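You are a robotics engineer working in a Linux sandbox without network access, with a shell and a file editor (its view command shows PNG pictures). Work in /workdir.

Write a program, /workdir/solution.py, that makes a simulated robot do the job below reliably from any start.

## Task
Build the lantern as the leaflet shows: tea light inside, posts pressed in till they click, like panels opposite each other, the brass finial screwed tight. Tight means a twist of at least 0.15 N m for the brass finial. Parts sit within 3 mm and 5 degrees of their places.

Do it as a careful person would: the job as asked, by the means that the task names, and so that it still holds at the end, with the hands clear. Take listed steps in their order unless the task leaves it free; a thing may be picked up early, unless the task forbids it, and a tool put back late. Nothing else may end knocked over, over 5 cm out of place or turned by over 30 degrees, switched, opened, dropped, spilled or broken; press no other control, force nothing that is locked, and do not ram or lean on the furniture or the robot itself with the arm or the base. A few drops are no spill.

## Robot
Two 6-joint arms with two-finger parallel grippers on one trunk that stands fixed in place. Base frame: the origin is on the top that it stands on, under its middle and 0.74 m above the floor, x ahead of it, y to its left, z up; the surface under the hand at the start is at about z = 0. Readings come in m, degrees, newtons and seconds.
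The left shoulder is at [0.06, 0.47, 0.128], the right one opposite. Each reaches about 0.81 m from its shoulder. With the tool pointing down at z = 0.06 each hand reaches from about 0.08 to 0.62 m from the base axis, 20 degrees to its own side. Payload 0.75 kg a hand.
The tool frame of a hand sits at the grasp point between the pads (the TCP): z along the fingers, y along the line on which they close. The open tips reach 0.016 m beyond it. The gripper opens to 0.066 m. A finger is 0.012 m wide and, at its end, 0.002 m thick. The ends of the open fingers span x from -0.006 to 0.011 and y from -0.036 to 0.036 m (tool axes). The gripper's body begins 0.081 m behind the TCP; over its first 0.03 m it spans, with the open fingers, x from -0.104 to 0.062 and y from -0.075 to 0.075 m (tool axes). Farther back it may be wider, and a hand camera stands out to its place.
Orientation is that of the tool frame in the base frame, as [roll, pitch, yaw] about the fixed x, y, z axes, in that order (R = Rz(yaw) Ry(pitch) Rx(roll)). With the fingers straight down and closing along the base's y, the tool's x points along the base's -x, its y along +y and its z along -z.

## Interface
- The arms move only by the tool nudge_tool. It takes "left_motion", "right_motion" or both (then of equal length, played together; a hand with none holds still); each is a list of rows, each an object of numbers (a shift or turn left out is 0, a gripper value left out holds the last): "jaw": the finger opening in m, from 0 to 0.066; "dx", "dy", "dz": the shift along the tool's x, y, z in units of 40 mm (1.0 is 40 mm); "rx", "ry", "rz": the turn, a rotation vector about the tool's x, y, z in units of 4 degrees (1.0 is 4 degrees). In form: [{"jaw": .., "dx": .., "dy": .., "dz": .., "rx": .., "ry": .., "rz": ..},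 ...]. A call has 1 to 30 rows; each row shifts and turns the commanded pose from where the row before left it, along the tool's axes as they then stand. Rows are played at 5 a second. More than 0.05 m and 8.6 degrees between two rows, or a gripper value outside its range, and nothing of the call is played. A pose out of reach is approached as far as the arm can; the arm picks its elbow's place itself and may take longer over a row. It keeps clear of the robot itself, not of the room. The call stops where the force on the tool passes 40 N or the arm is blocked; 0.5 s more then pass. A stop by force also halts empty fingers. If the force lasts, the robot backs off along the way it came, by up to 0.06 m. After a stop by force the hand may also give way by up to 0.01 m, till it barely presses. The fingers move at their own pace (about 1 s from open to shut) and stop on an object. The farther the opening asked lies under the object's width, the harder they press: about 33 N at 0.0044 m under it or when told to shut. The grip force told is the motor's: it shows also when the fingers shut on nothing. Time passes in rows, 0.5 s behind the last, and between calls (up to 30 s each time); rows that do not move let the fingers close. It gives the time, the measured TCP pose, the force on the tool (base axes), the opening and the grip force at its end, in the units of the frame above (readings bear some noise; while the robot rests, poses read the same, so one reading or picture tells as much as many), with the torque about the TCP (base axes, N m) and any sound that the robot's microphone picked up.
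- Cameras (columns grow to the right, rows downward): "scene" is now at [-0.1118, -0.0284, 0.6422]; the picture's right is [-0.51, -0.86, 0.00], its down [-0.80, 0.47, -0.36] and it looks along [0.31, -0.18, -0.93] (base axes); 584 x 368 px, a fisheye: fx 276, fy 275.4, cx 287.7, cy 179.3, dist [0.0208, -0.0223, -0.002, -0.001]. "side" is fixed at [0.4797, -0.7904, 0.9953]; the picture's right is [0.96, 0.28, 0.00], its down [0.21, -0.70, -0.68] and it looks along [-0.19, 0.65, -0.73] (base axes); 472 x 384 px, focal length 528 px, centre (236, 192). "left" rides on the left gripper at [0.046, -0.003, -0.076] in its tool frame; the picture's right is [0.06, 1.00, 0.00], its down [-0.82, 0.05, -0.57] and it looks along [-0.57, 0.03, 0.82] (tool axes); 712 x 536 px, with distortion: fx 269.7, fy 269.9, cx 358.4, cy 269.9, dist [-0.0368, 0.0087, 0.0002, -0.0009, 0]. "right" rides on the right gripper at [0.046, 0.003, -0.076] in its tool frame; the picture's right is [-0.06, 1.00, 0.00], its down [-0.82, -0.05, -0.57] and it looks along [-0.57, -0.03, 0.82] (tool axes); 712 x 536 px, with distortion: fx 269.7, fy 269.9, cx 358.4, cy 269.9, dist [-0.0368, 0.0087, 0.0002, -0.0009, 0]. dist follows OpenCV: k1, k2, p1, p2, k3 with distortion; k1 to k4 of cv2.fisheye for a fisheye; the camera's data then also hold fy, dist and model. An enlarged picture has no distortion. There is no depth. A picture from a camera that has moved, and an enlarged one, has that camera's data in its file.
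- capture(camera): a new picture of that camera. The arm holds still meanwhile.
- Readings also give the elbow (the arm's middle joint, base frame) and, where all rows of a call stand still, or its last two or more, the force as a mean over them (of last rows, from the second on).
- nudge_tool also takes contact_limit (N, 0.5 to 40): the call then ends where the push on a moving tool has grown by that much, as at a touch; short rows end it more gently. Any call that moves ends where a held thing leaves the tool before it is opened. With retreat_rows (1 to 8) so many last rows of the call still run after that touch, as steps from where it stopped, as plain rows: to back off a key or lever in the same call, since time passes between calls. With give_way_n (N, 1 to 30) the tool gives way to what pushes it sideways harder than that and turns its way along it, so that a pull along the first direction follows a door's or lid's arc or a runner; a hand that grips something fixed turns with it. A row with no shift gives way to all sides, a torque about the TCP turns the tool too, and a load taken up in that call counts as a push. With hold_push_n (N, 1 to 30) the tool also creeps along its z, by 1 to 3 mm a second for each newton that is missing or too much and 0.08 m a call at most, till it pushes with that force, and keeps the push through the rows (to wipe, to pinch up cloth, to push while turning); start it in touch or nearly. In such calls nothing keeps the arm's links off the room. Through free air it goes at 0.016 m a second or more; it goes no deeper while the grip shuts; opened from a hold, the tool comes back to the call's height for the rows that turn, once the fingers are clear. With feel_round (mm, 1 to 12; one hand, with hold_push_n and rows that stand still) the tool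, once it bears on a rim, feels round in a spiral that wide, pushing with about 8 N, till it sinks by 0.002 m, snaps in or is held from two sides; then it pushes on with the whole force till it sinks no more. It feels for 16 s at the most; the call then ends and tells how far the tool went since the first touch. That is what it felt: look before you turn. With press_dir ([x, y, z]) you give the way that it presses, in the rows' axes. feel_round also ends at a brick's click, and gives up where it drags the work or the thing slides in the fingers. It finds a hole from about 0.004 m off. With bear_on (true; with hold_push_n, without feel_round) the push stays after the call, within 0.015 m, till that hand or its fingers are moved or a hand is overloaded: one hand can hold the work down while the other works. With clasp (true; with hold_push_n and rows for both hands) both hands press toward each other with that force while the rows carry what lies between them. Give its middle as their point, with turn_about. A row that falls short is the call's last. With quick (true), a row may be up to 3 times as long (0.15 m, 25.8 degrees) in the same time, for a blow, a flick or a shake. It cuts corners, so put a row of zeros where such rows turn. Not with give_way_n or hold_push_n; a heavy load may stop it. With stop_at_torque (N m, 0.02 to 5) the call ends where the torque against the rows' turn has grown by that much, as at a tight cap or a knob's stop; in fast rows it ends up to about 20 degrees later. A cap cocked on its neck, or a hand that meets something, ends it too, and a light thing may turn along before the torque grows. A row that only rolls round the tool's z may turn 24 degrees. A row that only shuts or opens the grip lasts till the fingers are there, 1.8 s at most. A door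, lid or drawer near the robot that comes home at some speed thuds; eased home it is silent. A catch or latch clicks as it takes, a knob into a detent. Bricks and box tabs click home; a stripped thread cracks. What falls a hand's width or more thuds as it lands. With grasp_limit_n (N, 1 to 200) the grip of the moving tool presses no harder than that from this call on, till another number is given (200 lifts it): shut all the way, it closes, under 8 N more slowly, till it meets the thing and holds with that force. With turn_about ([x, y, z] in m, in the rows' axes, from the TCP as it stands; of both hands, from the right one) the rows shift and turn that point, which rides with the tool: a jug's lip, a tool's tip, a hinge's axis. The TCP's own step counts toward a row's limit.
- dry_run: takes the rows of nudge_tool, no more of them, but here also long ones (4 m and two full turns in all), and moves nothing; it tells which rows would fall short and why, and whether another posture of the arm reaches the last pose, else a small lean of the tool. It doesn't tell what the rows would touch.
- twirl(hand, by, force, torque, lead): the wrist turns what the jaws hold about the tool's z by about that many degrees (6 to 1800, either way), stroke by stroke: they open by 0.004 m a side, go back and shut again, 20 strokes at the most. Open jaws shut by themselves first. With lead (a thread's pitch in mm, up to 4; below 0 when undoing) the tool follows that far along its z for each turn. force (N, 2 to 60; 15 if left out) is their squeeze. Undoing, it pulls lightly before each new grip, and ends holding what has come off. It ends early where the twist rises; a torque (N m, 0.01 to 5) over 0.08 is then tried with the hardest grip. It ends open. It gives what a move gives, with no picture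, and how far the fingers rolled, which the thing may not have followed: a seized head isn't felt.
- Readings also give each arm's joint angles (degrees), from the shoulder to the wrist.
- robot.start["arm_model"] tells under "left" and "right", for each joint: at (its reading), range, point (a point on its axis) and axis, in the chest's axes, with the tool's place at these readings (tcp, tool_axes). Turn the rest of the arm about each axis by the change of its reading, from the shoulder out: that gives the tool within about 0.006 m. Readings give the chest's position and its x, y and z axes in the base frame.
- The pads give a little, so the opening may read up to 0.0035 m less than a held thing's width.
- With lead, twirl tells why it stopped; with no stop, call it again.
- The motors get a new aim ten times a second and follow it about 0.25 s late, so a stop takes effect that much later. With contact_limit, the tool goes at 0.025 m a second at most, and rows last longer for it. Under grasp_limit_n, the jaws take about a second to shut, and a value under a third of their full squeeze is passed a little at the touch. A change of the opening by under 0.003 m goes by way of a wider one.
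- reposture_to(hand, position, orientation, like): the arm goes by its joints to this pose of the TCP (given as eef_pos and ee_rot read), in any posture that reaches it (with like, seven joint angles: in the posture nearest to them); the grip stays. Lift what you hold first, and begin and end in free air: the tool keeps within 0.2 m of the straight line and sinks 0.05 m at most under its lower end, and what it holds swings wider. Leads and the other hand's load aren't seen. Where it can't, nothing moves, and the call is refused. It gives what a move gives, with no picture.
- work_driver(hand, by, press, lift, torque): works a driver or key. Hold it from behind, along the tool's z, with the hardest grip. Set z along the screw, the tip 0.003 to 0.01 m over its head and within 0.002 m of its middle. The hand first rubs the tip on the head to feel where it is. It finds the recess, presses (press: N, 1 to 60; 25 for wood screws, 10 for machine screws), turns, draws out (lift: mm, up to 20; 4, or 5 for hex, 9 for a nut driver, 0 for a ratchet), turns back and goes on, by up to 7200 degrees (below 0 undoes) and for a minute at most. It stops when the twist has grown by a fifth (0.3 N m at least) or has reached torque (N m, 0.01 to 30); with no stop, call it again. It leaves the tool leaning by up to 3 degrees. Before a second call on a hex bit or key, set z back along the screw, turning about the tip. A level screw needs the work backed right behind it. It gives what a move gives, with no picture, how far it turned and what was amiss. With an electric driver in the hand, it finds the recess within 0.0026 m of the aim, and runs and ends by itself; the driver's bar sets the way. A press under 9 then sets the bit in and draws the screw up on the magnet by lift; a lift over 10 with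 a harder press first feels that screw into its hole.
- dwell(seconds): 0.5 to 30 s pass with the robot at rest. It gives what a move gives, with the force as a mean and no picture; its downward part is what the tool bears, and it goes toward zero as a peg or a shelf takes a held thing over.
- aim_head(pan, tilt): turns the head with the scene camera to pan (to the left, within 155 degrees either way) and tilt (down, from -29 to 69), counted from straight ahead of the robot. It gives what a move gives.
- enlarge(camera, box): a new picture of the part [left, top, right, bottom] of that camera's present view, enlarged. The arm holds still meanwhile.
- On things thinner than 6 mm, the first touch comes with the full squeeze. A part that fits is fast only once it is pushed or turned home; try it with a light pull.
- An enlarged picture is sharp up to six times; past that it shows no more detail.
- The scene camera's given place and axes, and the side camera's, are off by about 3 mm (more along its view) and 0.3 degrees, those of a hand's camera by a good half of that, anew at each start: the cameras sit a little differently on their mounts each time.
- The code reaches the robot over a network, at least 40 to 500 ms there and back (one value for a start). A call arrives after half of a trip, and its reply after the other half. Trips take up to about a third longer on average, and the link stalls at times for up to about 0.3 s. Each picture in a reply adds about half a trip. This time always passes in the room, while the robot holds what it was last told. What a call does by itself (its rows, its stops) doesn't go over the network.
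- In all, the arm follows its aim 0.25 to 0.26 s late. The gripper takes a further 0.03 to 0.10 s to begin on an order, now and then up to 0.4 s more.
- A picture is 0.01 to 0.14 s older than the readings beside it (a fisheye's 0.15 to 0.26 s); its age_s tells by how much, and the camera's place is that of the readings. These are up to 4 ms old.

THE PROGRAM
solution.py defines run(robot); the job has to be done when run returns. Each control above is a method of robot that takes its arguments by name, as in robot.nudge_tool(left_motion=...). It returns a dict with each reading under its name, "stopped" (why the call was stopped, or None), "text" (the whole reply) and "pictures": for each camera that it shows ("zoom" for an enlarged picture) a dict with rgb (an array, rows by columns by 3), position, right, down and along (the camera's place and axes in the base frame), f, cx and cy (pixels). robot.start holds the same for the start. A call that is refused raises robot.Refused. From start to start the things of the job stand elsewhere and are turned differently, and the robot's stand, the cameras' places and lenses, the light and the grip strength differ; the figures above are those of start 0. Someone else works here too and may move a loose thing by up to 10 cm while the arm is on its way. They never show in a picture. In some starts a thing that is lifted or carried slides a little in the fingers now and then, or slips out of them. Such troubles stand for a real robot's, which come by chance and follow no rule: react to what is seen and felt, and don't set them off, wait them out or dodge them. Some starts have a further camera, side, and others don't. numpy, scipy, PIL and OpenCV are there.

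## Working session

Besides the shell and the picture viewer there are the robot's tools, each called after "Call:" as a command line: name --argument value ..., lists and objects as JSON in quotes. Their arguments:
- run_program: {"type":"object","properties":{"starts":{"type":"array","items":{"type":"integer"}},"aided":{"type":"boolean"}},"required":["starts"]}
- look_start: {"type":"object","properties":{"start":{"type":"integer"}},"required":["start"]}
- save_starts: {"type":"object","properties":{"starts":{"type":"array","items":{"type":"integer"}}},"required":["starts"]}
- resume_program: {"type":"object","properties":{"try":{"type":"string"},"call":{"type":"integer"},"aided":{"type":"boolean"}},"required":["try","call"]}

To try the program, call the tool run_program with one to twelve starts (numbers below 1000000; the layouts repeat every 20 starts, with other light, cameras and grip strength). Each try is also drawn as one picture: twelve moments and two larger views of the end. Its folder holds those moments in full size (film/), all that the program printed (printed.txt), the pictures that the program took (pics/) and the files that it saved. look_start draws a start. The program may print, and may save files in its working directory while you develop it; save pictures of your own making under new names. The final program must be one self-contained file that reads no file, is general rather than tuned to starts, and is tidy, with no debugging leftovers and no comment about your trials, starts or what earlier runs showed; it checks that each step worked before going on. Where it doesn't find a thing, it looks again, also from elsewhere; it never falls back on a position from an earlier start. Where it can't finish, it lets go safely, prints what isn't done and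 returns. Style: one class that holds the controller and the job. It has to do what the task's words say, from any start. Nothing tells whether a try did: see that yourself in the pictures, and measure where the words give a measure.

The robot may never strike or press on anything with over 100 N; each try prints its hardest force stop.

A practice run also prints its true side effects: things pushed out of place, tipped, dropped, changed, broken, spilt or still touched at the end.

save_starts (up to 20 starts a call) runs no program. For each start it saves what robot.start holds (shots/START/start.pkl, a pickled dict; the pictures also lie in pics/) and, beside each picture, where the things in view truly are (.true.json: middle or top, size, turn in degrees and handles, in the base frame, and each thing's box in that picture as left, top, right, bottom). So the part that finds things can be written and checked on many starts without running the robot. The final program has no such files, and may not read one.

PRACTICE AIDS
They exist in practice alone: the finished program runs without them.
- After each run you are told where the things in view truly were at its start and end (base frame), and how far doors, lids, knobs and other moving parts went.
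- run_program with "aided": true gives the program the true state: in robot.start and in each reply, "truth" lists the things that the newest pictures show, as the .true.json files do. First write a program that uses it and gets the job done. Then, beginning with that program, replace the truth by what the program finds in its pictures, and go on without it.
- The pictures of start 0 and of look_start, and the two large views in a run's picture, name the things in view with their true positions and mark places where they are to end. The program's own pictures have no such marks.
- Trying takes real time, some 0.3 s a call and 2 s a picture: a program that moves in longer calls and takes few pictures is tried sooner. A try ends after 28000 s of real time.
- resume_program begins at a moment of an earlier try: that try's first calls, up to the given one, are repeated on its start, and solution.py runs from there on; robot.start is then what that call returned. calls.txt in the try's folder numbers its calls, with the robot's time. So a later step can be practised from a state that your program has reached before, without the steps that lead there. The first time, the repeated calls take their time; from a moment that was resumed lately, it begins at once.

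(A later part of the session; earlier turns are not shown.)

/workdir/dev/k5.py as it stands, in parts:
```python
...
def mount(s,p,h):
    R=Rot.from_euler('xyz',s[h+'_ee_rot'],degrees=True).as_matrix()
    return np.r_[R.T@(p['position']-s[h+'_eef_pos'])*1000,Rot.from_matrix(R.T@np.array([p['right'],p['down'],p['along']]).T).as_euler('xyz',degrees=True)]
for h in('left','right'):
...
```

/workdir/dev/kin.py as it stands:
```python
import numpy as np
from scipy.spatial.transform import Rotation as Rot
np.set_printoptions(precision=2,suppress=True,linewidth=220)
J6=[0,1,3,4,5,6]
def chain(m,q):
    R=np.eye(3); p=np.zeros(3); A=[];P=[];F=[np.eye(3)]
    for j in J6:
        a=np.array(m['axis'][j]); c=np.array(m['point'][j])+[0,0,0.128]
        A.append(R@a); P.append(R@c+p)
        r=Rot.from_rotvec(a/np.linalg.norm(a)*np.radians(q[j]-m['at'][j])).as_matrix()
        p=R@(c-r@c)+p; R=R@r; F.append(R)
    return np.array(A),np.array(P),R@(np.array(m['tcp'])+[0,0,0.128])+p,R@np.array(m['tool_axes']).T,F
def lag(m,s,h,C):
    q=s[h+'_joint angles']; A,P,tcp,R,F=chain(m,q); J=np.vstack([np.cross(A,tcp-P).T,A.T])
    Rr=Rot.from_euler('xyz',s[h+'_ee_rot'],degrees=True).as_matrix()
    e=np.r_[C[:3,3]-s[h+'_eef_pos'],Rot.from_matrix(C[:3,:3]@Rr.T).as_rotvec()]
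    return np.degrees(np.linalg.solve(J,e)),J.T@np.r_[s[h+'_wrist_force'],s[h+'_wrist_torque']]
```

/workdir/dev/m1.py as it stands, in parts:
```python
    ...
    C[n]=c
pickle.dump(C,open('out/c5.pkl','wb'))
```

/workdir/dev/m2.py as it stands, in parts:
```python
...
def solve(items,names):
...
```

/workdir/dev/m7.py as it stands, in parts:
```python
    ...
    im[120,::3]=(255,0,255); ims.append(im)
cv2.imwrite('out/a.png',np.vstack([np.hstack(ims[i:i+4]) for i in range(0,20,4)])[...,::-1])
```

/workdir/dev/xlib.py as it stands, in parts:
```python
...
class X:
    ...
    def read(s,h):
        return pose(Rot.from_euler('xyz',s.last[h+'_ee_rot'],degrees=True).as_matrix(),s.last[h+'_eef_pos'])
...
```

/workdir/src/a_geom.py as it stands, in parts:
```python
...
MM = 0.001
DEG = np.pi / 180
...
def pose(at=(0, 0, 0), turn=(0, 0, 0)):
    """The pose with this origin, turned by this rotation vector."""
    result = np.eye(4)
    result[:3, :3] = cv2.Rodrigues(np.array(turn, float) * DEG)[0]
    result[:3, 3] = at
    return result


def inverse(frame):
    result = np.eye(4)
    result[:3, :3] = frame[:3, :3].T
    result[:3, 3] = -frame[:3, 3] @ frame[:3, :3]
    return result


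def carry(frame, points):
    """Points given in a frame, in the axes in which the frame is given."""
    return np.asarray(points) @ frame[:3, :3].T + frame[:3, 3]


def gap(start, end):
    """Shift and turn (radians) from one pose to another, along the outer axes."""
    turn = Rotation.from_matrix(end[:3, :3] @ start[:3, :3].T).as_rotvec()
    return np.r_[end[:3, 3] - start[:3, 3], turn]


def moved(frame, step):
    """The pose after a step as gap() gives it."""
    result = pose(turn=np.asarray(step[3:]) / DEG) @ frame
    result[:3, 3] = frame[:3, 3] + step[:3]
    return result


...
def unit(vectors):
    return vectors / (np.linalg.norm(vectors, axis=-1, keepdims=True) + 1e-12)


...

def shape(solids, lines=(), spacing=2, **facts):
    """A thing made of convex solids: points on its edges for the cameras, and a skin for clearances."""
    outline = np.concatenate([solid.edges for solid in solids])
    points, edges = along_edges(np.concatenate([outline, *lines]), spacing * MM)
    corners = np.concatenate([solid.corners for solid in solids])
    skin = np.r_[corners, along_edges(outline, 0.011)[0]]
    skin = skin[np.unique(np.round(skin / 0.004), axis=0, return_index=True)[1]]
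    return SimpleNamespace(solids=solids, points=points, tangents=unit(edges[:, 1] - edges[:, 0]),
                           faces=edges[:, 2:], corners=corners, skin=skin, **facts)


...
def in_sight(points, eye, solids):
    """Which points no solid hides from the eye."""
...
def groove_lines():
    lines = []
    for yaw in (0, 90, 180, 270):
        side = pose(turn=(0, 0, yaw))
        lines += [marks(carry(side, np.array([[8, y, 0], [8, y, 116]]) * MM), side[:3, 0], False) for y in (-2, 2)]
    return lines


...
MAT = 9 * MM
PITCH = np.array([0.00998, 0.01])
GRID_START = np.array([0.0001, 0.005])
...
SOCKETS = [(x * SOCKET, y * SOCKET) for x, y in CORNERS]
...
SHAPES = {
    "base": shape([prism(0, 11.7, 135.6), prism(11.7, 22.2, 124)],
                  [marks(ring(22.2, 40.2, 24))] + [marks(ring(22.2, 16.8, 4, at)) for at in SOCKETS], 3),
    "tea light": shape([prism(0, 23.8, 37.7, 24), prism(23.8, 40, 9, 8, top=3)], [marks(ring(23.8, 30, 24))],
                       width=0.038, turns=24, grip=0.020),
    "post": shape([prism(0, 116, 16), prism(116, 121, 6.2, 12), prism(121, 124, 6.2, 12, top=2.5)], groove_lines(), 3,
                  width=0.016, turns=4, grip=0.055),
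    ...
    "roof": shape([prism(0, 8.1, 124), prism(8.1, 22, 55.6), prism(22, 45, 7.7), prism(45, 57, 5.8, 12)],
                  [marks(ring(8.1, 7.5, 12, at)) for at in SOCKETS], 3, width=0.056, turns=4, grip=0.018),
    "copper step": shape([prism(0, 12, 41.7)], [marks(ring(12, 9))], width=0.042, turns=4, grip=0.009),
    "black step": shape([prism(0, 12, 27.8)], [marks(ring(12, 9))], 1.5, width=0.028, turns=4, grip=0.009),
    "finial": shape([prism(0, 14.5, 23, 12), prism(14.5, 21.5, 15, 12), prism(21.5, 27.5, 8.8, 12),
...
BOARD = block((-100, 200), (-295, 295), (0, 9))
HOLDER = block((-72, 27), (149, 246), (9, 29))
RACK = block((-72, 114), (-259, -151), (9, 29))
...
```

```bash
cd /workdir; cat > src/b_vision.py <<'E'


# ---------------------------------------------------------------------------- pictures

def lens_pose(picture):
    result = pose(picture["position"])
    axes = np.array([picture["right"], picture["down"], picture["along"]]).T
    result[:3, :3] = Rotation.from_matrix(axes).as_matrix()
    return result


def raw_pixels(picture, local):
    """Where points in the camera's frame lie in its plain, distorted picture."""
    side = np.linalg.norm(local[:, :2], axis=1, keepdims=True) + 1e-9
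    angle = np.arctan2(side, local[:, 2:])
    first, second = picture.get("dist", (0, 0))[:2]
    radius = angle if picture.get("model") == "fisheye" else np.tan(np.minimum(angle, 1.1))
    radius = radius * (1 + first * radius ** 2 + second * radius ** 4)
    return local[:, :2] / side * radius * picture["f"] + [picture["cx"], picture["cy"]]


def pixels(view, points):
    local = (points - view.lens[:3, 3]) @ view.lens[:3, :3]
    return local[..., :2] / np.maximum(local[..., 2:], 1e-3) * view.f + view.centre


def rays(view, spots):
    flat = (spots - view.centre) / view.f
    return unit(np.concatenate([flat, np.ones_like(flat[..., :1])], -1))


def on_plane(lens, directions, height=MAT):
    """Where rays of the camera meet a level plane, and after what length."""
    directions = directions @ lens[:3, :3].T
    lengths = (height - lens[2, 3]) / np.minimum(directions[..., 2], -1e-3)
    return lens[:3, 3] + directions * lengths[..., None], lengths


def sample(image, spots):
    spots = spots.astype(np.float32)
    return cv2.remap(image, spots[..., 0], spots[..., 1], cv2.INTER_LINEAR, borderMode=cv2.BORDER_REPLICATE)


def within(view, spots, margin=3):
    return ((spots > margin) & (spots < np.array(view.rgb.shape[1::-1]) - 1 - margin)).all(-1)


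def disc(size):
    return cv2.getStructuringElement(cv2.MORPH_ELLIPSE, (int(size) | 1,) * 2)


def bare_mat(points, eye, margin=0.0):
    """Which points of the mat's plane are mat that the board's own fittings leave in sight."""
    def inside(where, solid, extra):
        low, high = solid.corners.min(0)[:2], solid.corners.max(0)[:2]
        return ((where[..., :2] > low - extra) & (where[..., :2] < high + extra)).all(-1)
    bare = inside(points, BOARD, -margin)
    for solid in (SHAPES["base"].solids[0], HOLDER, RACK):
        for share in (0, 0.018 / (eye[2] - MAT)):
            bare &= ~inside(points + (eye - points) * share, solid, margin)
    return bare


def grid_lines(view):
    """Rays to points on the mat's bright lines, which way each line runs, their weights, and rays to the mat."""
    height, width = view.rgb.shape[:2]
    logs = np.log(view.rgb.astype(np.float32) + 8)
    coarse = rays(view, np.stack(np.meshgrid(np.arange(2, width, 4), np.arange(2, height, 4)), -1))
    ground, lengths = on_plane(view.lens, coarse)
    smooth = cv2.GaussianBlur(logs, (0, 0), 1.5)
    green, light = smooth[..., 1] - smooth[..., 0], smooth[..., 1]
    likely = bare_mat(ground, view.lens[:3, 3], 0.005) & (light[2::4, 2::4] > np.log(60))
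    if likely.sum() < 50:
        return None
    level = np.percentile(green[2::4, 2::4][likely], 70)
    usual = np.median(light[2::4, 2::4][likely & (green[2::4, 2::4] > level - 0.03)])
    blur = max(1.0, view.f * 0.01 / np.median(lengths[likely]) / 14)
    mat = ((green > level - 0.06) & (light > usual - 0.5)).astype(np.uint8)
    mat = cv2.morphologyEx(mat, cv2.MORPH_CLOSE, disc(3 * blur))
    row, column = np.nonzero(cv2.erode(mat, disc(6 * blur)))
    grey = cv2.GaussianBlur(logs.mean(-1), (0, 0), blur)
    gx, gy, xx, yy, xy = [cv2.Sobel(grey, cv2.CV_32F, a, b)[row, column] / scale
                          for a, b, scale in ((1, 0, 8), (0, 1, 8), (2, 0, 4), (0, 2, 4), (1, 1, 4))]
    spread = np.hypot((xx - yy) / 2, xy)
    bend = (xx + yy) / 2 - spread
    angle = 0.5 * np.arctan2(-2 * xy, yy - xx)
    across = np.c_[np.cos(angle), np.sin(angle)]
    offset = across * (-(gx * across[:, 0] + gy * across[:, 1]) / np.minimum(bend, -1e-9))[:, None]
    crest = np.flatnonzero((bend * blur ** 2 < -0.006) & (abs(offset).max(1) < 0.55) & (spread > -0.3 * bend))
    if len(crest) < 200:
        return None
    crest = np.random.default_rng(0).permutation(crest)[:6000]
    spots = np.c_[column, row][crest] + offset[crest]
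    directions = rays(view, spots)
    planes = unit(np.cross(directions, rays(view, spots + across[crest, ::-1] * [-1, 1]))) @ view.lens[:3, :3].T
    square = abs(planes[:, :2]).min(1) < 0.22
    weights = np.minimum(bend[crest] / np.median(bend[crest]), 2.0)
    return SimpleNamespace(rays=directions[square], axes=abs(planes[square, :2]).argmax(1), weights=weights[square],
                           blur=blur, mat=coarse[cv2.erode(mat, disc(3))[2::4, 2::4] > 0])


def off_grid(values, axes):
    return (values - GRID_START[axes] + PITCH[axes] / 2) % PITCH[axes] - PITCH[axes] / 2


def grow_grid(view, lines, patch, middle):
    """Fits the camera's pose to a patch of grid lines and then, as it gets surer, to all of them."""
    each, axes = np.arange(len(lines.axes)), lines.axes
    ground = on_plane(view.lens, lines.rays)[0]
    warps = np.stack(np.meshgrid(*[np.arange(-0.16, 0.161, 0.02)] * 2), -1).reshape(-1, 2)
    goal = np.zeros(len(axes))
    for axis in (0, 1):
        chosen = patch & (axes == axis)
        spans = (warps + np.eye(2)[axis]) @ (ground[chosen] - middle)[:, :2].T
        waves = np.exp(2j * np.pi * spans / PITCH[axis]) @ lines.weights[chosen]
        best = abs(waves).argmax()
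        start = middle[axis] - off_grid(middle[axis] + np.angle(waves[best]) / 2 / np.pi * PITCH[axis], axis)
        goal[chosen] = start + spans[best]
    patch = patch & (abs(off_grid(goal, axes)) < 0.002)
    goal -= off_grid(goal, axes)
    lens, prior = view.lens, np.diag([0.02 ** -2] * 3 + [0.07 ** -2] * 3)
    certainty = prior
    for turn in range(14):
        ground, lengths = on_plane(lens, lines.rays)
        reach = ground - lens[:3, 3]
        pull = np.eye(3)[axes]
        pull[:, 2] = -reach[each, axes] / np.minimum(reach[:, 2], -0.005)
        slopes = np.c_[pull, np.cross(reach, pull)]
        noise = np.linalg.norm(pull, axis=1) * lengths / view.f * lines.blur
        if turn < 3:
            errors = ground[each, axes] - goal
            weights = patch / (1 + (errors / 0.003) ** 2)
        else:
            errors = off_grid(ground[each, axes], axes)
            doubt = (slopes @ np.linalg.inv(certainty) * slopes).sum(1)
            weights = (doubt < MM ** 2) / (1 + errors ** 2 / ((0.6 * noise) ** 2 + doubt)) ** 2
        weights = weights * lines.weights / noise ** 2
        certainty = slopes.T @ (slopes * weights[:, None]) + prior
        lens = moved(lens, -np.linalg.solve(certainty, slopes.T @ (weights * errors) + prior @ gap(view.lens, lens)))
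    return lens, np.linalg.inv(certainty), np.mean(abs(errors) < np.minimum(0.8 * noise, MM))


def locate(view, squares=0):
    """The camera's true pose and its covariance, from the mat's grid.

    The pose in view.lens must be right to half a square, or to so many squares more; then the mat's outline decides.
    """
    lines = grid_lines(view)
    if lines is None or len(lines.axes) < 150:
        return None
    ground, lengths = on_plane(view.lens, lines.rays)
    seeds = ground[::max(1, len(ground) // 60)]
    near = np.linalg.norm(ground - seeds[:, None], axis=2) < 0.025
    merits = np.minimum(*[near @ (lines.weights * (lines.axes == axis) * lengths) for axis in (0, 1)])
    for _ in range(4):
        best = merits.argmax()
        lens, covariance, agreeing = grow_grid(view, lines, near[best], seeds[best])
        if agreeing > 0.7:
            break
        merits = merits * (np.linalg.norm(seeds - seeds[best], axis=1) > 0.03)
    else:
        return None
    if squares:
        mat = on_plane(lens, lines.mat[::max(1, len(lines.mat) // 3000)])[0]
        steps = range(-squares, squares + 1)
        shifts = np.array([(x * PITCH[0], y * PITCH[1], 0) for x in steps for y in steps])
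        lens[:3, 3] += shifts[np.argmax([bare_mat(mat + shift, lens[:3, 3] + shift).sum() for shift in shifts])]
    return lens, covariance


def edge_image(view):
    """The picture without the grid's thin lines, in tones whose steps weigh alike in light and shade."""
    line = view.f * 0.0011 / max(view.lens[2, 3] * 1.2, 0.1) + 2.5
    tones = cv2.GaussianBlur(np.sqrt(view.rgb.astype(np.float32) + 4), (0, 0), 0.7)
    return cv2.morphologyEx(tones, cv2.MORPH_OPEN, disc(line))


def edges_near(view, form, frame, spread):
    """For each edge point of a shape in sight: the picture's steps across it, and how the pose moves it."""
    eye = view.lens[:3, 3]
    local_eye = carry(inverse(frame), eye)
    facing = np.einsum("nkj,nj->nk", form.faces, unit(local_eye - form.points))
    crease = (form.faces[:, 0] * form.faces[:, 1]).sum(1)
    drawn = (facing.max(1) > 0) & ((facing.min(1) < 0) | (crease < 0.6) | (crease > 0.9999))
    points = carry(frame, form.points)
    chosen = np.flatnonzero(drawn & within(view, pixels(view, points)))
    chosen = chosen[in_sight(form.points[chosen], local_eye, form.solids)]
    chosen = chosen[in_sight(points[chosen], eye, view.screens)]
    if len(chosen) < 8:
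        return None
    points = points[chosen]
    spots = pixels(view, points)
    along = unit(pixels(view, points + form.tangents[chosen] @ frame[:3, :3].T * 1e-4) - spots)
    across = along[:, ::-1] * [1, -1]
    pull = np.stack([((pixels(view, points + 1e-5 * axis) - spots) * across).sum(1) / 1e-5 for axis in np.eye(3)], 1)
    slopes = np.c_[pull, np.cross(points - frame[:3, 3], pull)]
    reach = int(np.clip(3 * np.linalg.norm(slopes @ spread, axis=1).max(), 5, 70))
    offsets = np.arange(-reach - 2, reach + 3)
    line = spots[:, None] + offsets[:, None] * across[:, None]
    profile = sum(sample(view.tones, line + shift * along[:, None]) for shift in (-2, 0, 2)) / 3
    steps = np.sqrt(((profile[:, 2:] - profile[:, :-2]) ** 2).mean(2))
    before, here, after = steps[:, :-2], steps[:, 1:-1], steps[:, 2:]
    places = offsets[2:-2] + (before - after) / np.minimum(2 * (before + after - 2 * here), -1e-6)
    strengths = np.where((here >= before) & (here > after), here / (here + 1.0), 0)
    best = np.argsort(-strengths / (1 + (offsets[2:-2] / reach) ** 2), 1)[:, :4]
    return slopes, np.take_along_axis(places, best, 1).clip(-99, 99), np.take_along_axis(strengths, best, 1)


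def fit(form, guess, spread, views):
    """The pose near the guess at which the shape's edges lie on the pictures' edges.

    The columns of spread are the likely errors of the guess.  A random search that narrows down comes first and
    least squares end it.  The result holds the pose, how well the edges match (0 to 1) and the covariance.
    """
    random = np.random.default_rng(0)
    mean, root = np.zeros(6), np.eye(6)
    for stage in range(5):
        frame, start = moved(guess, spread @ mean), mean
        found = [edges_near(view, form, frame, spread @ root) for view in views]
        found = [each for each in found if each]
        if not found:
            return SimpleNamespace(pose=guess, match=0.0, points=0, covariance=spread @ spread.T)
        slopes, places, strengths = [np.concatenate(column) for column in zip(*found)]
        slopes = slopes @ spread
        if stage < 3:
            some = random.permutation(len(slopes))[:300]
            for _ in range(3):
                trials = mean + random.standard_normal((300, 6)) @ root.T
                slack = 1.0 + 0.4 * np.linalg.norm(slopes[some] @ root, axis=1)
                misses = (((trials - start) @ slopes[some].T)[..., None] - places[some]) / slack[:, None]
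                scores = (strengths[some] / (1 + misses ** 2)).max(2).mean(1) - 0.002 * (trials ** 2).sum(1)
                best = trials[np.argsort(-scores)[:20]]
                mean = best.mean(0)
                root = np.linalg.cholesky(0.85 * np.cov(best.T) + 0.15 * root @ root.T)
            continue
        for _ in range(4):
            misses = places - (slopes @ (mean - start))[:, None]
            votes = strengths / (1 + (misses / 1.2) ** 2) ** 2
            nearest = votes.argmax(1)[:, None]
            weights = np.take_along_axis(votes * strengths, nearest, 1)[:, 0]
            certainty = slopes.T @ (slopes * weights[:, None]) * 0.5 + np.eye(6)
            pull = 0.5 * slopes.T @ (weights * np.take_along_axis(misses, nearest, 1)[:, 0]) - mean
            mean = mean + np.linalg.solve(certainty, pull)
        root = np.linalg.cholesky(np.linalg.inv(certainty))
    return SimpleNamespace(pose=moved(guess, spread @ mean), points=len(slopes),
                           match=(strengths / (1 + (misses / 1.5) ** 2)).max(1).mean(),
                           covariance=spread @ root @ root.T @ spread.T)


def doubt(shifts, turns, axes=np.eye(4), about=(0, 0, 0)):
    """A spread for fit(): errors in mm and degrees along some axes, turning about a point beside the origin."""
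    spread = np.zeros((6, 6))
    spread[:3, :3] = axes[:3, :3] * np.array(shifts) * MM
    spread[3:, 3:] = axes[:3, :3] * np.array(turns) * DEG
    spread[:3, 3:] = np.cross(about, spread[3:, 3:].T).T
    return spread
E
cat > dev/dv.py <<'E'
def draw(view,items,scale=1.0,crop=None):
    im=(255*(view.rgb/255)**0.7).astype(np.uint8); pts=[]
    for form,frame in items:
        eye=view.lens[:3,3]; le=carry(inverse(frame),eye)
        fc=np.einsum("nkj,nj->nk",form.faces,unit(le-form.points)); cr=(form.faces[:,0]*form.faces[:,1]).sum(1)
        k=(fc.max(1)>0)&((fc.min(1)<0)|(cr<0.6)|(cr>0.9999)); P=carry(frame,form.points)
        k&=in_sight(form.points,le,form.solids)&in_sight(P,eye,view.screens)&within(view,pixels(view,P)); pts.append(pixels(view,P[k]))
    pts=np.concatenate(pts); lo=np.zeros(2,int)
    if crop and len(pts):
        lo=np.maximum(pts.min(0)-20,0).astype(int); hi=(pts.max(0)+20).astype(int); im=im[lo[1]:hi[1],lo[0]:hi[0]]; scale=crop/max(im.shape[:2])
    elif crop: scale=crop/max(im.shape[:2])
    im=cv2.resize(im,None,fx=scale,fy=scale,interpolation=cv2.INTER_CUBIC)
    for u in (pts-lo+0.5)*scale-0.5: cv2.circle(im,(int(u[0]*16),int(u[1]*16)),12,(255,0,255),-1,cv2.LINE_AA,4)
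    if crop: im=np.pad(im[:crop,:crop],((0,max(0,crop-im.shape[0])),(0,max(0,crop-im.shape[1])),(0,0)))
    return im
def sheet(ims,cols,path):
    H=max(i.shape[0] for i in ims); W=max(i.shape[1] for i in ims)
    ims=[np.pad(i,((0,H-i.shape[0]),(0,W-i.shape[1]),(0,0))) for i in ims]; ims+=[ims[0]*0]*(-len(ims)%cols)
    cv2.imwrite(path,np.vstack([np.hstack(ims[i:i+cols]) for i in range(0,len(ims),cols)])[...,::-1])
def mm(T): return np.round(np.r_[T[:3,3]*1000,Rotation.from_matrix(T[:3,:3]).as_euler('xyz',degrees=True)],1)
def gmm(A,B): return np.round(gap(A,B)*[1e3,1e3,1e3,57.3,57.3,57.3],1)
np.set_printoptions(precision=2,suppress=True,linewidth=220)
E
cat > dev/t2.py <<'E'
import sys,pickle,time; sys.path.insert(0,'dev')
exec(open('src/a_geom.py').read()+open('src/b_vision.py').read()+open('dev/dv.py').read())
C=pickle.load(open('out/c5.pkl','rb')); V={}
for n,c in C.items():
    if 'zoom' not in n: continue
    v=SimpleNamespace(rgb=c.rgb,f=c.f,centre=np.array([c.cx,c.cy]),lens=c.T,screens=[HOLDER,RACK]); t=time.time(); r=locate(v)
    if r: print(n,gmm(v.lens,r[0]),round(time.time()-t,2)); v.lens=r[0]
    v.tones=edge_image(v); V[n[:3]]=v
rng=np.random.default_rng(1); ims=[]
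for name,at,yaw,vs in [('base',(0,0,9),0,['062']),('roof',(132.6,240.9,9),5.4,['092']),('roof',(132.6,240.9,9),5.4,['127']),('finial',(95.6,105.5,9),7,['100']),('finial',(95.6,105.5,9),7,['127']),('tea light',(95.4,-117,9),0,['115']),('tea light',(95.4,-117,9),0,['127']),('copper step',(170,48,9),-44,['107']),('black step',(40.3,132.8,9),15,['127']),('post',(5,170,9),0,['078']),('post',(5,170,9),0,['127']),('panel',(-57,-205,9),90,['127'])]:
    T=pose(np.array(at)*MM,(0,0,yaw)); sp=doubt((4,4,0.5),(2,2,6)); E=[]; t=time.time()
    for k in range(8):
        r=fit(SHAPES[name],moved(T,sp@rng.standard_normal(6)*[1,1,0,0,0,1]),sp,[V[v] for v in vs]); E.append(np.r_[gmm(T,r.pose),r.match])
    print(name,vs,np.median(E,0),np.std(E,0),r.points,round((time.time()-t)/8,2)); ims.append(draw(V[vs[0]],[(SHAPES[name],r.pose)],crop=300))
sheet(ims,6,'out/a.png')
E
python3 dev/t2.py
```

```text
062_zoom [ 0.1  0.3 -0.3 -0.1  0.  -0. ] 0.27
063_zoom [ 0.5  0.3 -0.  -0.1  0.2 -0. ] 0.34
071_zoom [ 0.3  0.1 -0.2 -0.   0.   0. ] 0.23
078_zoom [ 0.3  0.5 -0.5 -0.1  0.  -0. ] 0.2
085_zoom [ 0.1 -0.  -0.7 -0.1 -0.   0. ] 0.23
092_zoom [ 0.2  0.  -0.3 -0.   0.1 -0.1] 0.24
100_zoom [-0.4  0.2 -0.2 -0.1 -0.1  0.1] 0.3
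107_zoom [ 2.5 -2.5  0.2  1.1  1.1 -0. ] 0.24
115_zoom [ 0.4 -0.5 -0.2  0.1  0.1  0. ] 0.29
122_zoom [ 0.6 -0.2 -0.2  0.1  0.1  0. ] 0.24
127_zoom [ 2.  -0.   0.8  0.   0.2 -0. ] 0.19
129_zoom [ 2.3 -1.1 -1.7  0.1  0.1  0. ] 0.13
130_zoom [ 2.8 -1.5 -1.3  0.1  0.1  0.1] 0.15
131_zoom [ 2.3 -1.  -2.   0.1  0.1  0. ] 0.13
132_zoom [ 2.9 -1.9 -1.4  0.1  0.1  0.1] 0.15
base ['062'] [ 0.    0.15 -0.3  -0.4   0.2   0.    0.47] [0.04 0.05 0.05 0.04 0.07 0.   0.  ] 502 0.22
roof ['092'] [0.1  0.   0.1  0.3  0.1  0.   0.51] [0. 0. 0. 0. 0. 0. 0.] 367 0.22
roof ['127'] [-0.3   0.2   0.    0.4   0.3   0.2   0.52] [0.04 0.03 0.04 0.03 0.   0.04 0.  ] 476 0.19
finial ['100'] [-0.1   0.3  -0.2   1.2  -0.9   9.65  0.32] [0.11 0.05 0.09 0.16 0.18 8.52 0.02] 136 0.11
finial ['127'] [-0.25  0.25  0.    0.1  -0.45  0.    0.52] [0.12 0.1  0.   0.17 0.13 5.63 0.  ] 151 0.11
tea light ['115'] [ 0.1  -0.1  -0.2   0.15 -0.4  -1.7   0.44] [0.   0.04 0.09 0.27 0.21 2.21 0.01] 142 0.1
tea light ['127'] [-0.05 -0.15  0.    0.05 -0.15  0.05  0.49] [0.22 0.12 0.06 0.22 0.28 3.99 0.01] 144 0.08
copper step ['107'] [ 0.6   0.1  -0.3  -0.2   0.3  -0.2   0.49] [0. 0. 0. 0. 0. 0. 0.] 144 0.1
black step ['127'] [-0.1   0.    0.    0.2  -0.05  0.1   0.68] [0.06 0.05 0.   0.11 0.12 0.25 0.  ] 154 0.1
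post ['078'] [-0.2   1.5   0.    0.5   0.1   0.7   0.55] [1.78 1.86 0.03 0.3  0.18 3.47 0.06] 285 0.18
post ['127'] [0.5  1.3  0.   0.   0.25 1.4  0.51] [ 1.88  1.33  0.    0.49  0.79 10.83  0.01] 286 0.17
panel ['127'] [-0.45  0.15  0.    0.55 -0.45  0.3   0.53] [0.97 1.52 0.   0.48 0.46 1.82 0.03] 141 0.09
```

View /workdir/out/a.png

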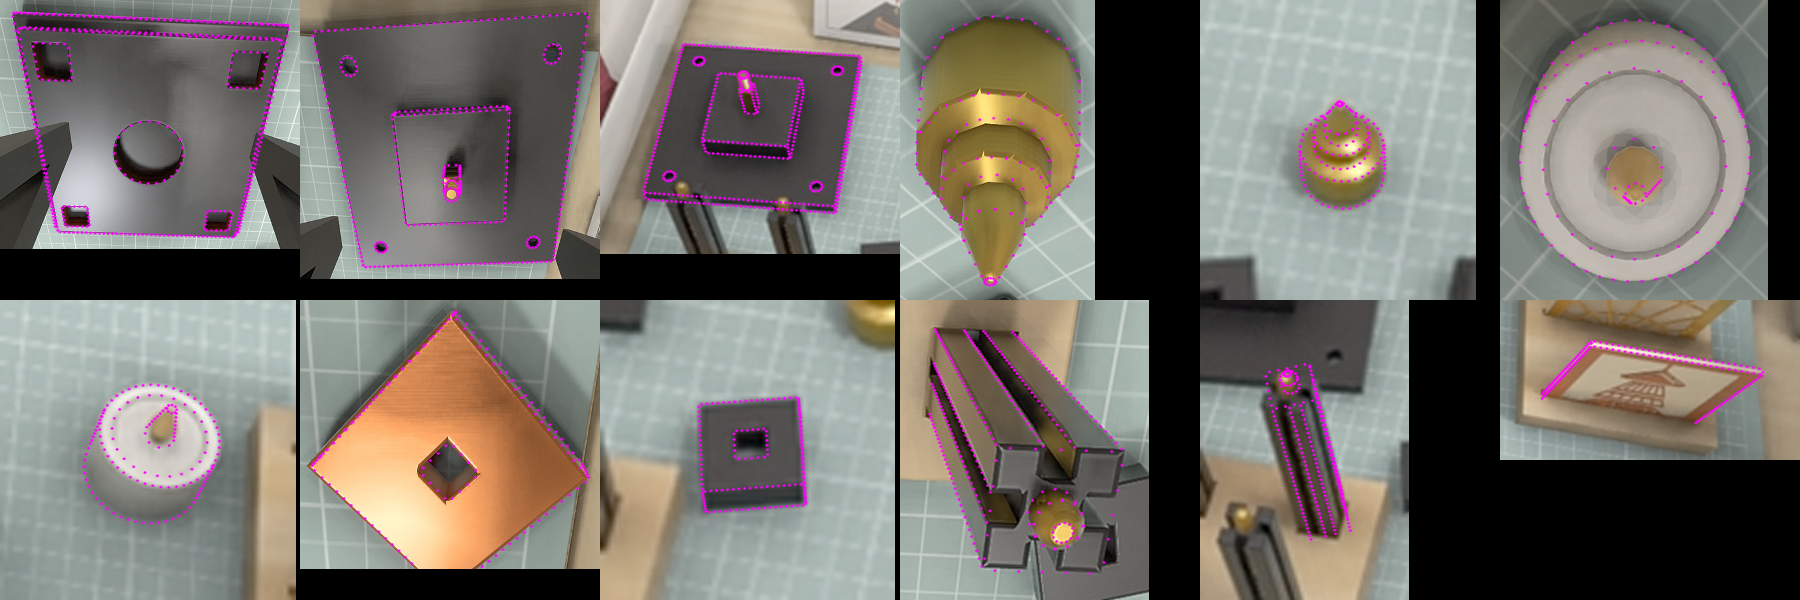

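```bash
cd /workdir; python3 - <<'E'
s=open('src/b_vision.py').read()
s=s.replace("""    strengths = np.where((here >= before) & (here > after), here / (here + 1.0), 0)
""","""    strengths = np.where(outline[:, None], here / (here + 1.5), 0.4 * here / (here + 0.4))
    if form.dark:
        outward = np.sign((pull * (form.faces[chosen].sum(1) @ frame[:3, :3].T)).sum(1))
        brighter = (profile[:, 3:-1] - profile[:, 1:-3]).sum(2) * outward[:, None] > 0
        strengths = np.where(brighter | ~outline[:, None], strengths, np.minimum(strengths, 0.25))
    strengths = strengths * ((here >= before) & (here > after))
""")
s=s.replace("""    points = points[chosen]
    spots = pixels""","""    points, outline = points[chosen], facing[chosen].min(1) < 0
    spots = pixels""")
open('src/b_vision.py','w').write(s)
s=open('src/a_geom.py').read()
s=s.replace("spacing=2, **facts","spacing=2, dark=False, **facts").replace("skin=skin, **facts","skin=skin, dark=dark, **facts")
s=s.replace("for at in SOCKETS], 3),","for at in SOCKETS], 3, True),").replace("groove_lines(), 3,","groove_lines(), 3, True,").replace("for at in SOCKETS], 3, width","for at in SOCKETS], 3, True, width").replace("1.5, width=0.028","1.5, True, width=0.028")
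open('src/a_geom.py','w').write(s)
E
python3 dev/t2.py | tail -12
```

```text
base ['062'] [ 0.    0.2  -0.3  -0.5   0.3  -0.1   0.33] [0.19 0.   0.29 0.39 0.1  0.1  0.  ] 502 0.22
roof ['092'] [0.   0.3  0.3  0.   0.1  0.   0.36] [0.03 0.03 0.   0.   0.   0.   0.  ] 367 0.19
roof ['127'] [-0.2   0.45  0.    0.    0.4   0.1   0.36] [0.06 0.05 0.04 0.06 0.   0.05 0.  ] 475 0.19
finial ['100'] [-0.05  0.4  -0.1   1.05 -0.5   8.05  0.23] [0.07 0.13 0.07 0.21 0.21 6.49 0.02] 136 0.09
finial ['127'] [-0.2   0.25  0.    0.05 -0.3  -0.15  0.39] [0.15 0.13 0.   0.18 0.13 5.63 0.  ] 150 0.09
tea light ['115'] [ 0.1   0.   -0.05  0.65 -0.85 -3.85  0.34] [0.   0.04 0.05 0.14 0.08 2.01 0.  ] 140 0.1
tea light ['127'] [-0.05 -0.2   0.    0.1   0.   -0.05  0.36] [0.31 0.18 0.05 0.24 0.28 3.94 0.  ] 144 0.1
copper step ['107'] [ 0.6   0.1  -0.3  -0.1   0.3  -0.15  0.36] [0.1  0.1  0.04 0.47 0.41 0.1  0.01] 144 0.09
black step ['127'] [-0.1   0.1   0.    0.    0.   -0.05  0.5 ] [0.08 0.05 0.   0.11 0.09 0.4  0.  ] 154 0.09
post ['078'] [ 0.3  -0.65 -0.05  0.15 -0.05  2.8   0.29] [2.44 2.11 0.05 0.26 0.19 3.44 0.04] 281 0.17
post ['127'] [ 0.    1.5   0.    0.3  -0.1   3.55  0.32] [2.62 1.37 0.   0.28 0.41 3.5  0.01] 285 0.17
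panel ['127'] [-0.5  -0.65  0.    0.5  -0.3   0.9   0.36] [1.1  1.72 0.   0.56 0.4  2.27 0.02] 141 0.09
```

```bash
cd /workdir; sed -e "s/^for name,at,yaw,vs in .*/for name,at,yaw,vs in [('post',(5,170,9),0,['078']),('post',(5,170,9),0,['127']),('post',(5,170,9),0,['085']),('panel',(-57,-205,9),90,['127'])]:/" -e "s/print(name,vs,np.median.*; ims/E=np.array(E); print(name,vs); print(E[np.argsort(-E[:,6])]); ims/" dev/t2.py > dev/t3.py; python3 dev/t3.py | tail -36
```

```text
post ['078']
[[-0.    1.   -0.1   0.3   0.    0.7   0.32]
 [-0.    1.1  -0.1   0.3   0.    0.8   0.32]
 [-0.    1.   -0.1   0.3   0.    0.9   0.32]
 [-0.1   1.1  -0.1   0.3   0.    0.8   0.32]
 [ 0.2   0.7  -0.    0.1  -0.1   0.6   0.32]
 [ 0.1   0.8  -0.1   0.1  -0.1   0.6   0.32]
 [ 5.3  -3.6  -0.   -0.4  -0.5   4.8   0.27]
 [ 3.   -7.3  -0.    0.3   0.1   8.8   0.2 ]]
post ['127']
[[ 1.4   2.4  -0.    0.4   0.    2.    0.32]
 [ 2.4   2.9  -0.    0.5  -0.2   1.4   0.32]
 [-0.    1.1  -0.    0.3  -0.6   2.6   0.32]
 [-0.2   1.4  -0.    0.4  -0.3   2.1   0.32]
 [ 2.7   2.9  -0.    0.5  -0.4   3.6   0.32]
 [-1.3   0.6  -0.    0.3  -0.1   0.1   0.31]
 [-0.5   1.5  -0.    0.2   0.8  -1.1   0.31]
 [ 2.4   2.1  -0.    0.5  -0.3  -6.3   0.3 ]]
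post ['085']
[[-0.1   1.4   0.1   0.4  -0.   -0.5   0.33]
 [ 0.    1.1   0.1   0.3  -0.    0.    0.33]
 [-0.    0.2   0.1  -0.2  -0.    0.    0.33]
 [-0.3   1.7   0.1   0.6   0.   -1.6   0.33]
 [ 0.1   1.4   0.    0.4  -0.    1.3   0.32]
 [-0.7  -0.1   0.1  -0.7  -0.1  -5.4   0.31]
 [ 0.7   0.8   0.   -0.2  -0.    5.1   0.31]
 [ 0.6   1.3   0.1   0.2  -0.    5.1   0.31]]
panel ['127']
[[ 1.   -0.7  -0.    0.1  -1.1   0.2   0.37]
 [ 0.6  -0.1  -0.    0.5  -0.9   0.2   0.37]
 [-1.1   0.7   0.    0.8   0.    0.7   0.37]
 [ 1.4  -1.5  -0.    0.4  -1.2   1.2   0.36]
 [-1.3   0.4   0.    1.1   0.2   1.3   0.36]
 [-0.8  -0.   -0.    1.   -0.1   1.2   0.36]
 [-1.8   0.6   0.    1.1   0.5   1.2   0.36]
 [-4.8   3.6  -0.    1.4   0.2   2.2   0.35]]
```

```bash
cd /workdir; cat > dev/k6.py <<'E'
import sys,pickle; sys.path.insert(0,'dev')
from kin import *
for s in (7,9,10,16):
    L=pickle.load(open(f'runs/007_start{s}/log.pkl','rb')); AM=L[0]['r']['arm_model']
    for h in('left','right'):
        D=[(l['seq'][0][0],lag(AM[h],l['state'],h,l['cmd'][h])[0]*[1,-1,1,-1,1,1]) for l in L if l.get('tag')=='stair']
        up=np.array([d for a,d in D[8:17]]); dn=np.array([d for a,d in D[26:]])
        print(s,h,'band',(up.mean(0)-dn.mean(0))/2,'bias',(up.mean(0)+dn.mean(0))/2*[1,-1,1,-1,1,1],'sd',up.std(0))
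        if s==9 and h=='left':
            for a,d in D[::2]: print('   ',round(a,2),a-d)
E
python3 dev/k6.py
```

```text
7 left band [0.4  0.57 0.42 0.08 0.17 0.17] bias [-0.02  0.13 -0.3   0.33 -0.06 -0.2 ] sd [0.08 0.08 0.11 0.14 0.2  0.13]
7 right band [0.23 0.43 0.26 0.13 0.18 0.29] bias [ 0.04 -0.06 -0.22 -0.02  0.17 -0.09] sd [0.09 0.12 0.18 0.14 0.19 0.16]
9 left band [0.35 0.5  0.38 0.1  0.11 0.22] bias [ 0.03 -0.07 -0.26  0.12 -0.04  0.14] sd [0.1  0.09 0.16 0.21 0.27 0.23]
    -1.8 [-1.72 -1.66 -1.57 -1.74 -1.76 -1.84]
    -1.5 [-1.73 -1.65 -1.59 -1.35 -1.49 -1.97]
    -1.2 [-1.51 -1.64 -1.48 -0.95 -1.49 -1.41]
    -0.9 [-1.15 -1.55 -1.08 -0.66 -1.11 -0.87]
    -0.6 [-0.89 -1.14 -0.81 -0.37 -0.76 -0.97]
    -0.3 [-0.6  -0.9  -0.51 -0.04 -0.26 -0.38]
    -0.0 [-0.47 -0.57 -0.13  0.03  0.42 -0.26]
    0.3 [-0.18 -0.39  0.04 -0.01  0.35 -0.37]
    0.6 [0.36 0.15 0.73 0.77 0.27 0.49]
    0.15 [0.35 0.15 0.66 0.5  0.14 0.27]
    -0.15 [ 0.24  0.15  0.55  0.37 -0.05  0.05]
    -0.45 [-0.07  0.    0.21 -0.16 -0.11 -0.02]
    -0.75 [-0.46 -0.18  0.03 -0.58 -0.6  -0.85]
    -1.05 [-0.82 -0.64 -0.43 -1.   -0.97 -1.14]
    -1.35 [-1.   -0.99 -0.77 -0.92 -1.17 -1.32]
    -1.65 [-1.31 -1.13 -0.9  -1.41 -1.49 -1.44]
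9 right band [0.36 0.5  0.41 0.14 0.12 0.34] bias [ 0.04 -0.07 -0.08 -0.06 -0.05 -0.16] sd [0.12 0.08 0.11 0.17 0.12 0.18]
10 left band [0.36 0.51 0.37 0.1  0.09 0.3 ] bias [ 0.06 -0.04 -0.22  0.2  -0.24  0.07] sd [0.06 0.06 0.07 0.12 0.23 0.18]
10 right band [0.33 0.44 0.37 0.26 0.12 0.23] bias [-0.21  0.14 -0.41  0.04  0.21 -0.25] sd [0.11 0.12 0.14 0.12 0.13 0.14]
16 left band [0.36 0.54 0.32 0.15 0.17 0.32] bias [-0.12 -0.42 -0.3   0.82 -0.03 -0.16] sd [0.08 0.12 0.17 0.14 0.24 0.1 ]
16 right band [0.4  0.52 0.53 0.22 0.04 0.36] bias [ 0.21  0.4  -0.53 -0.31  0.19  0.19] sd [0.08 0.08 0.08 0.13 0.15 0.09]
```

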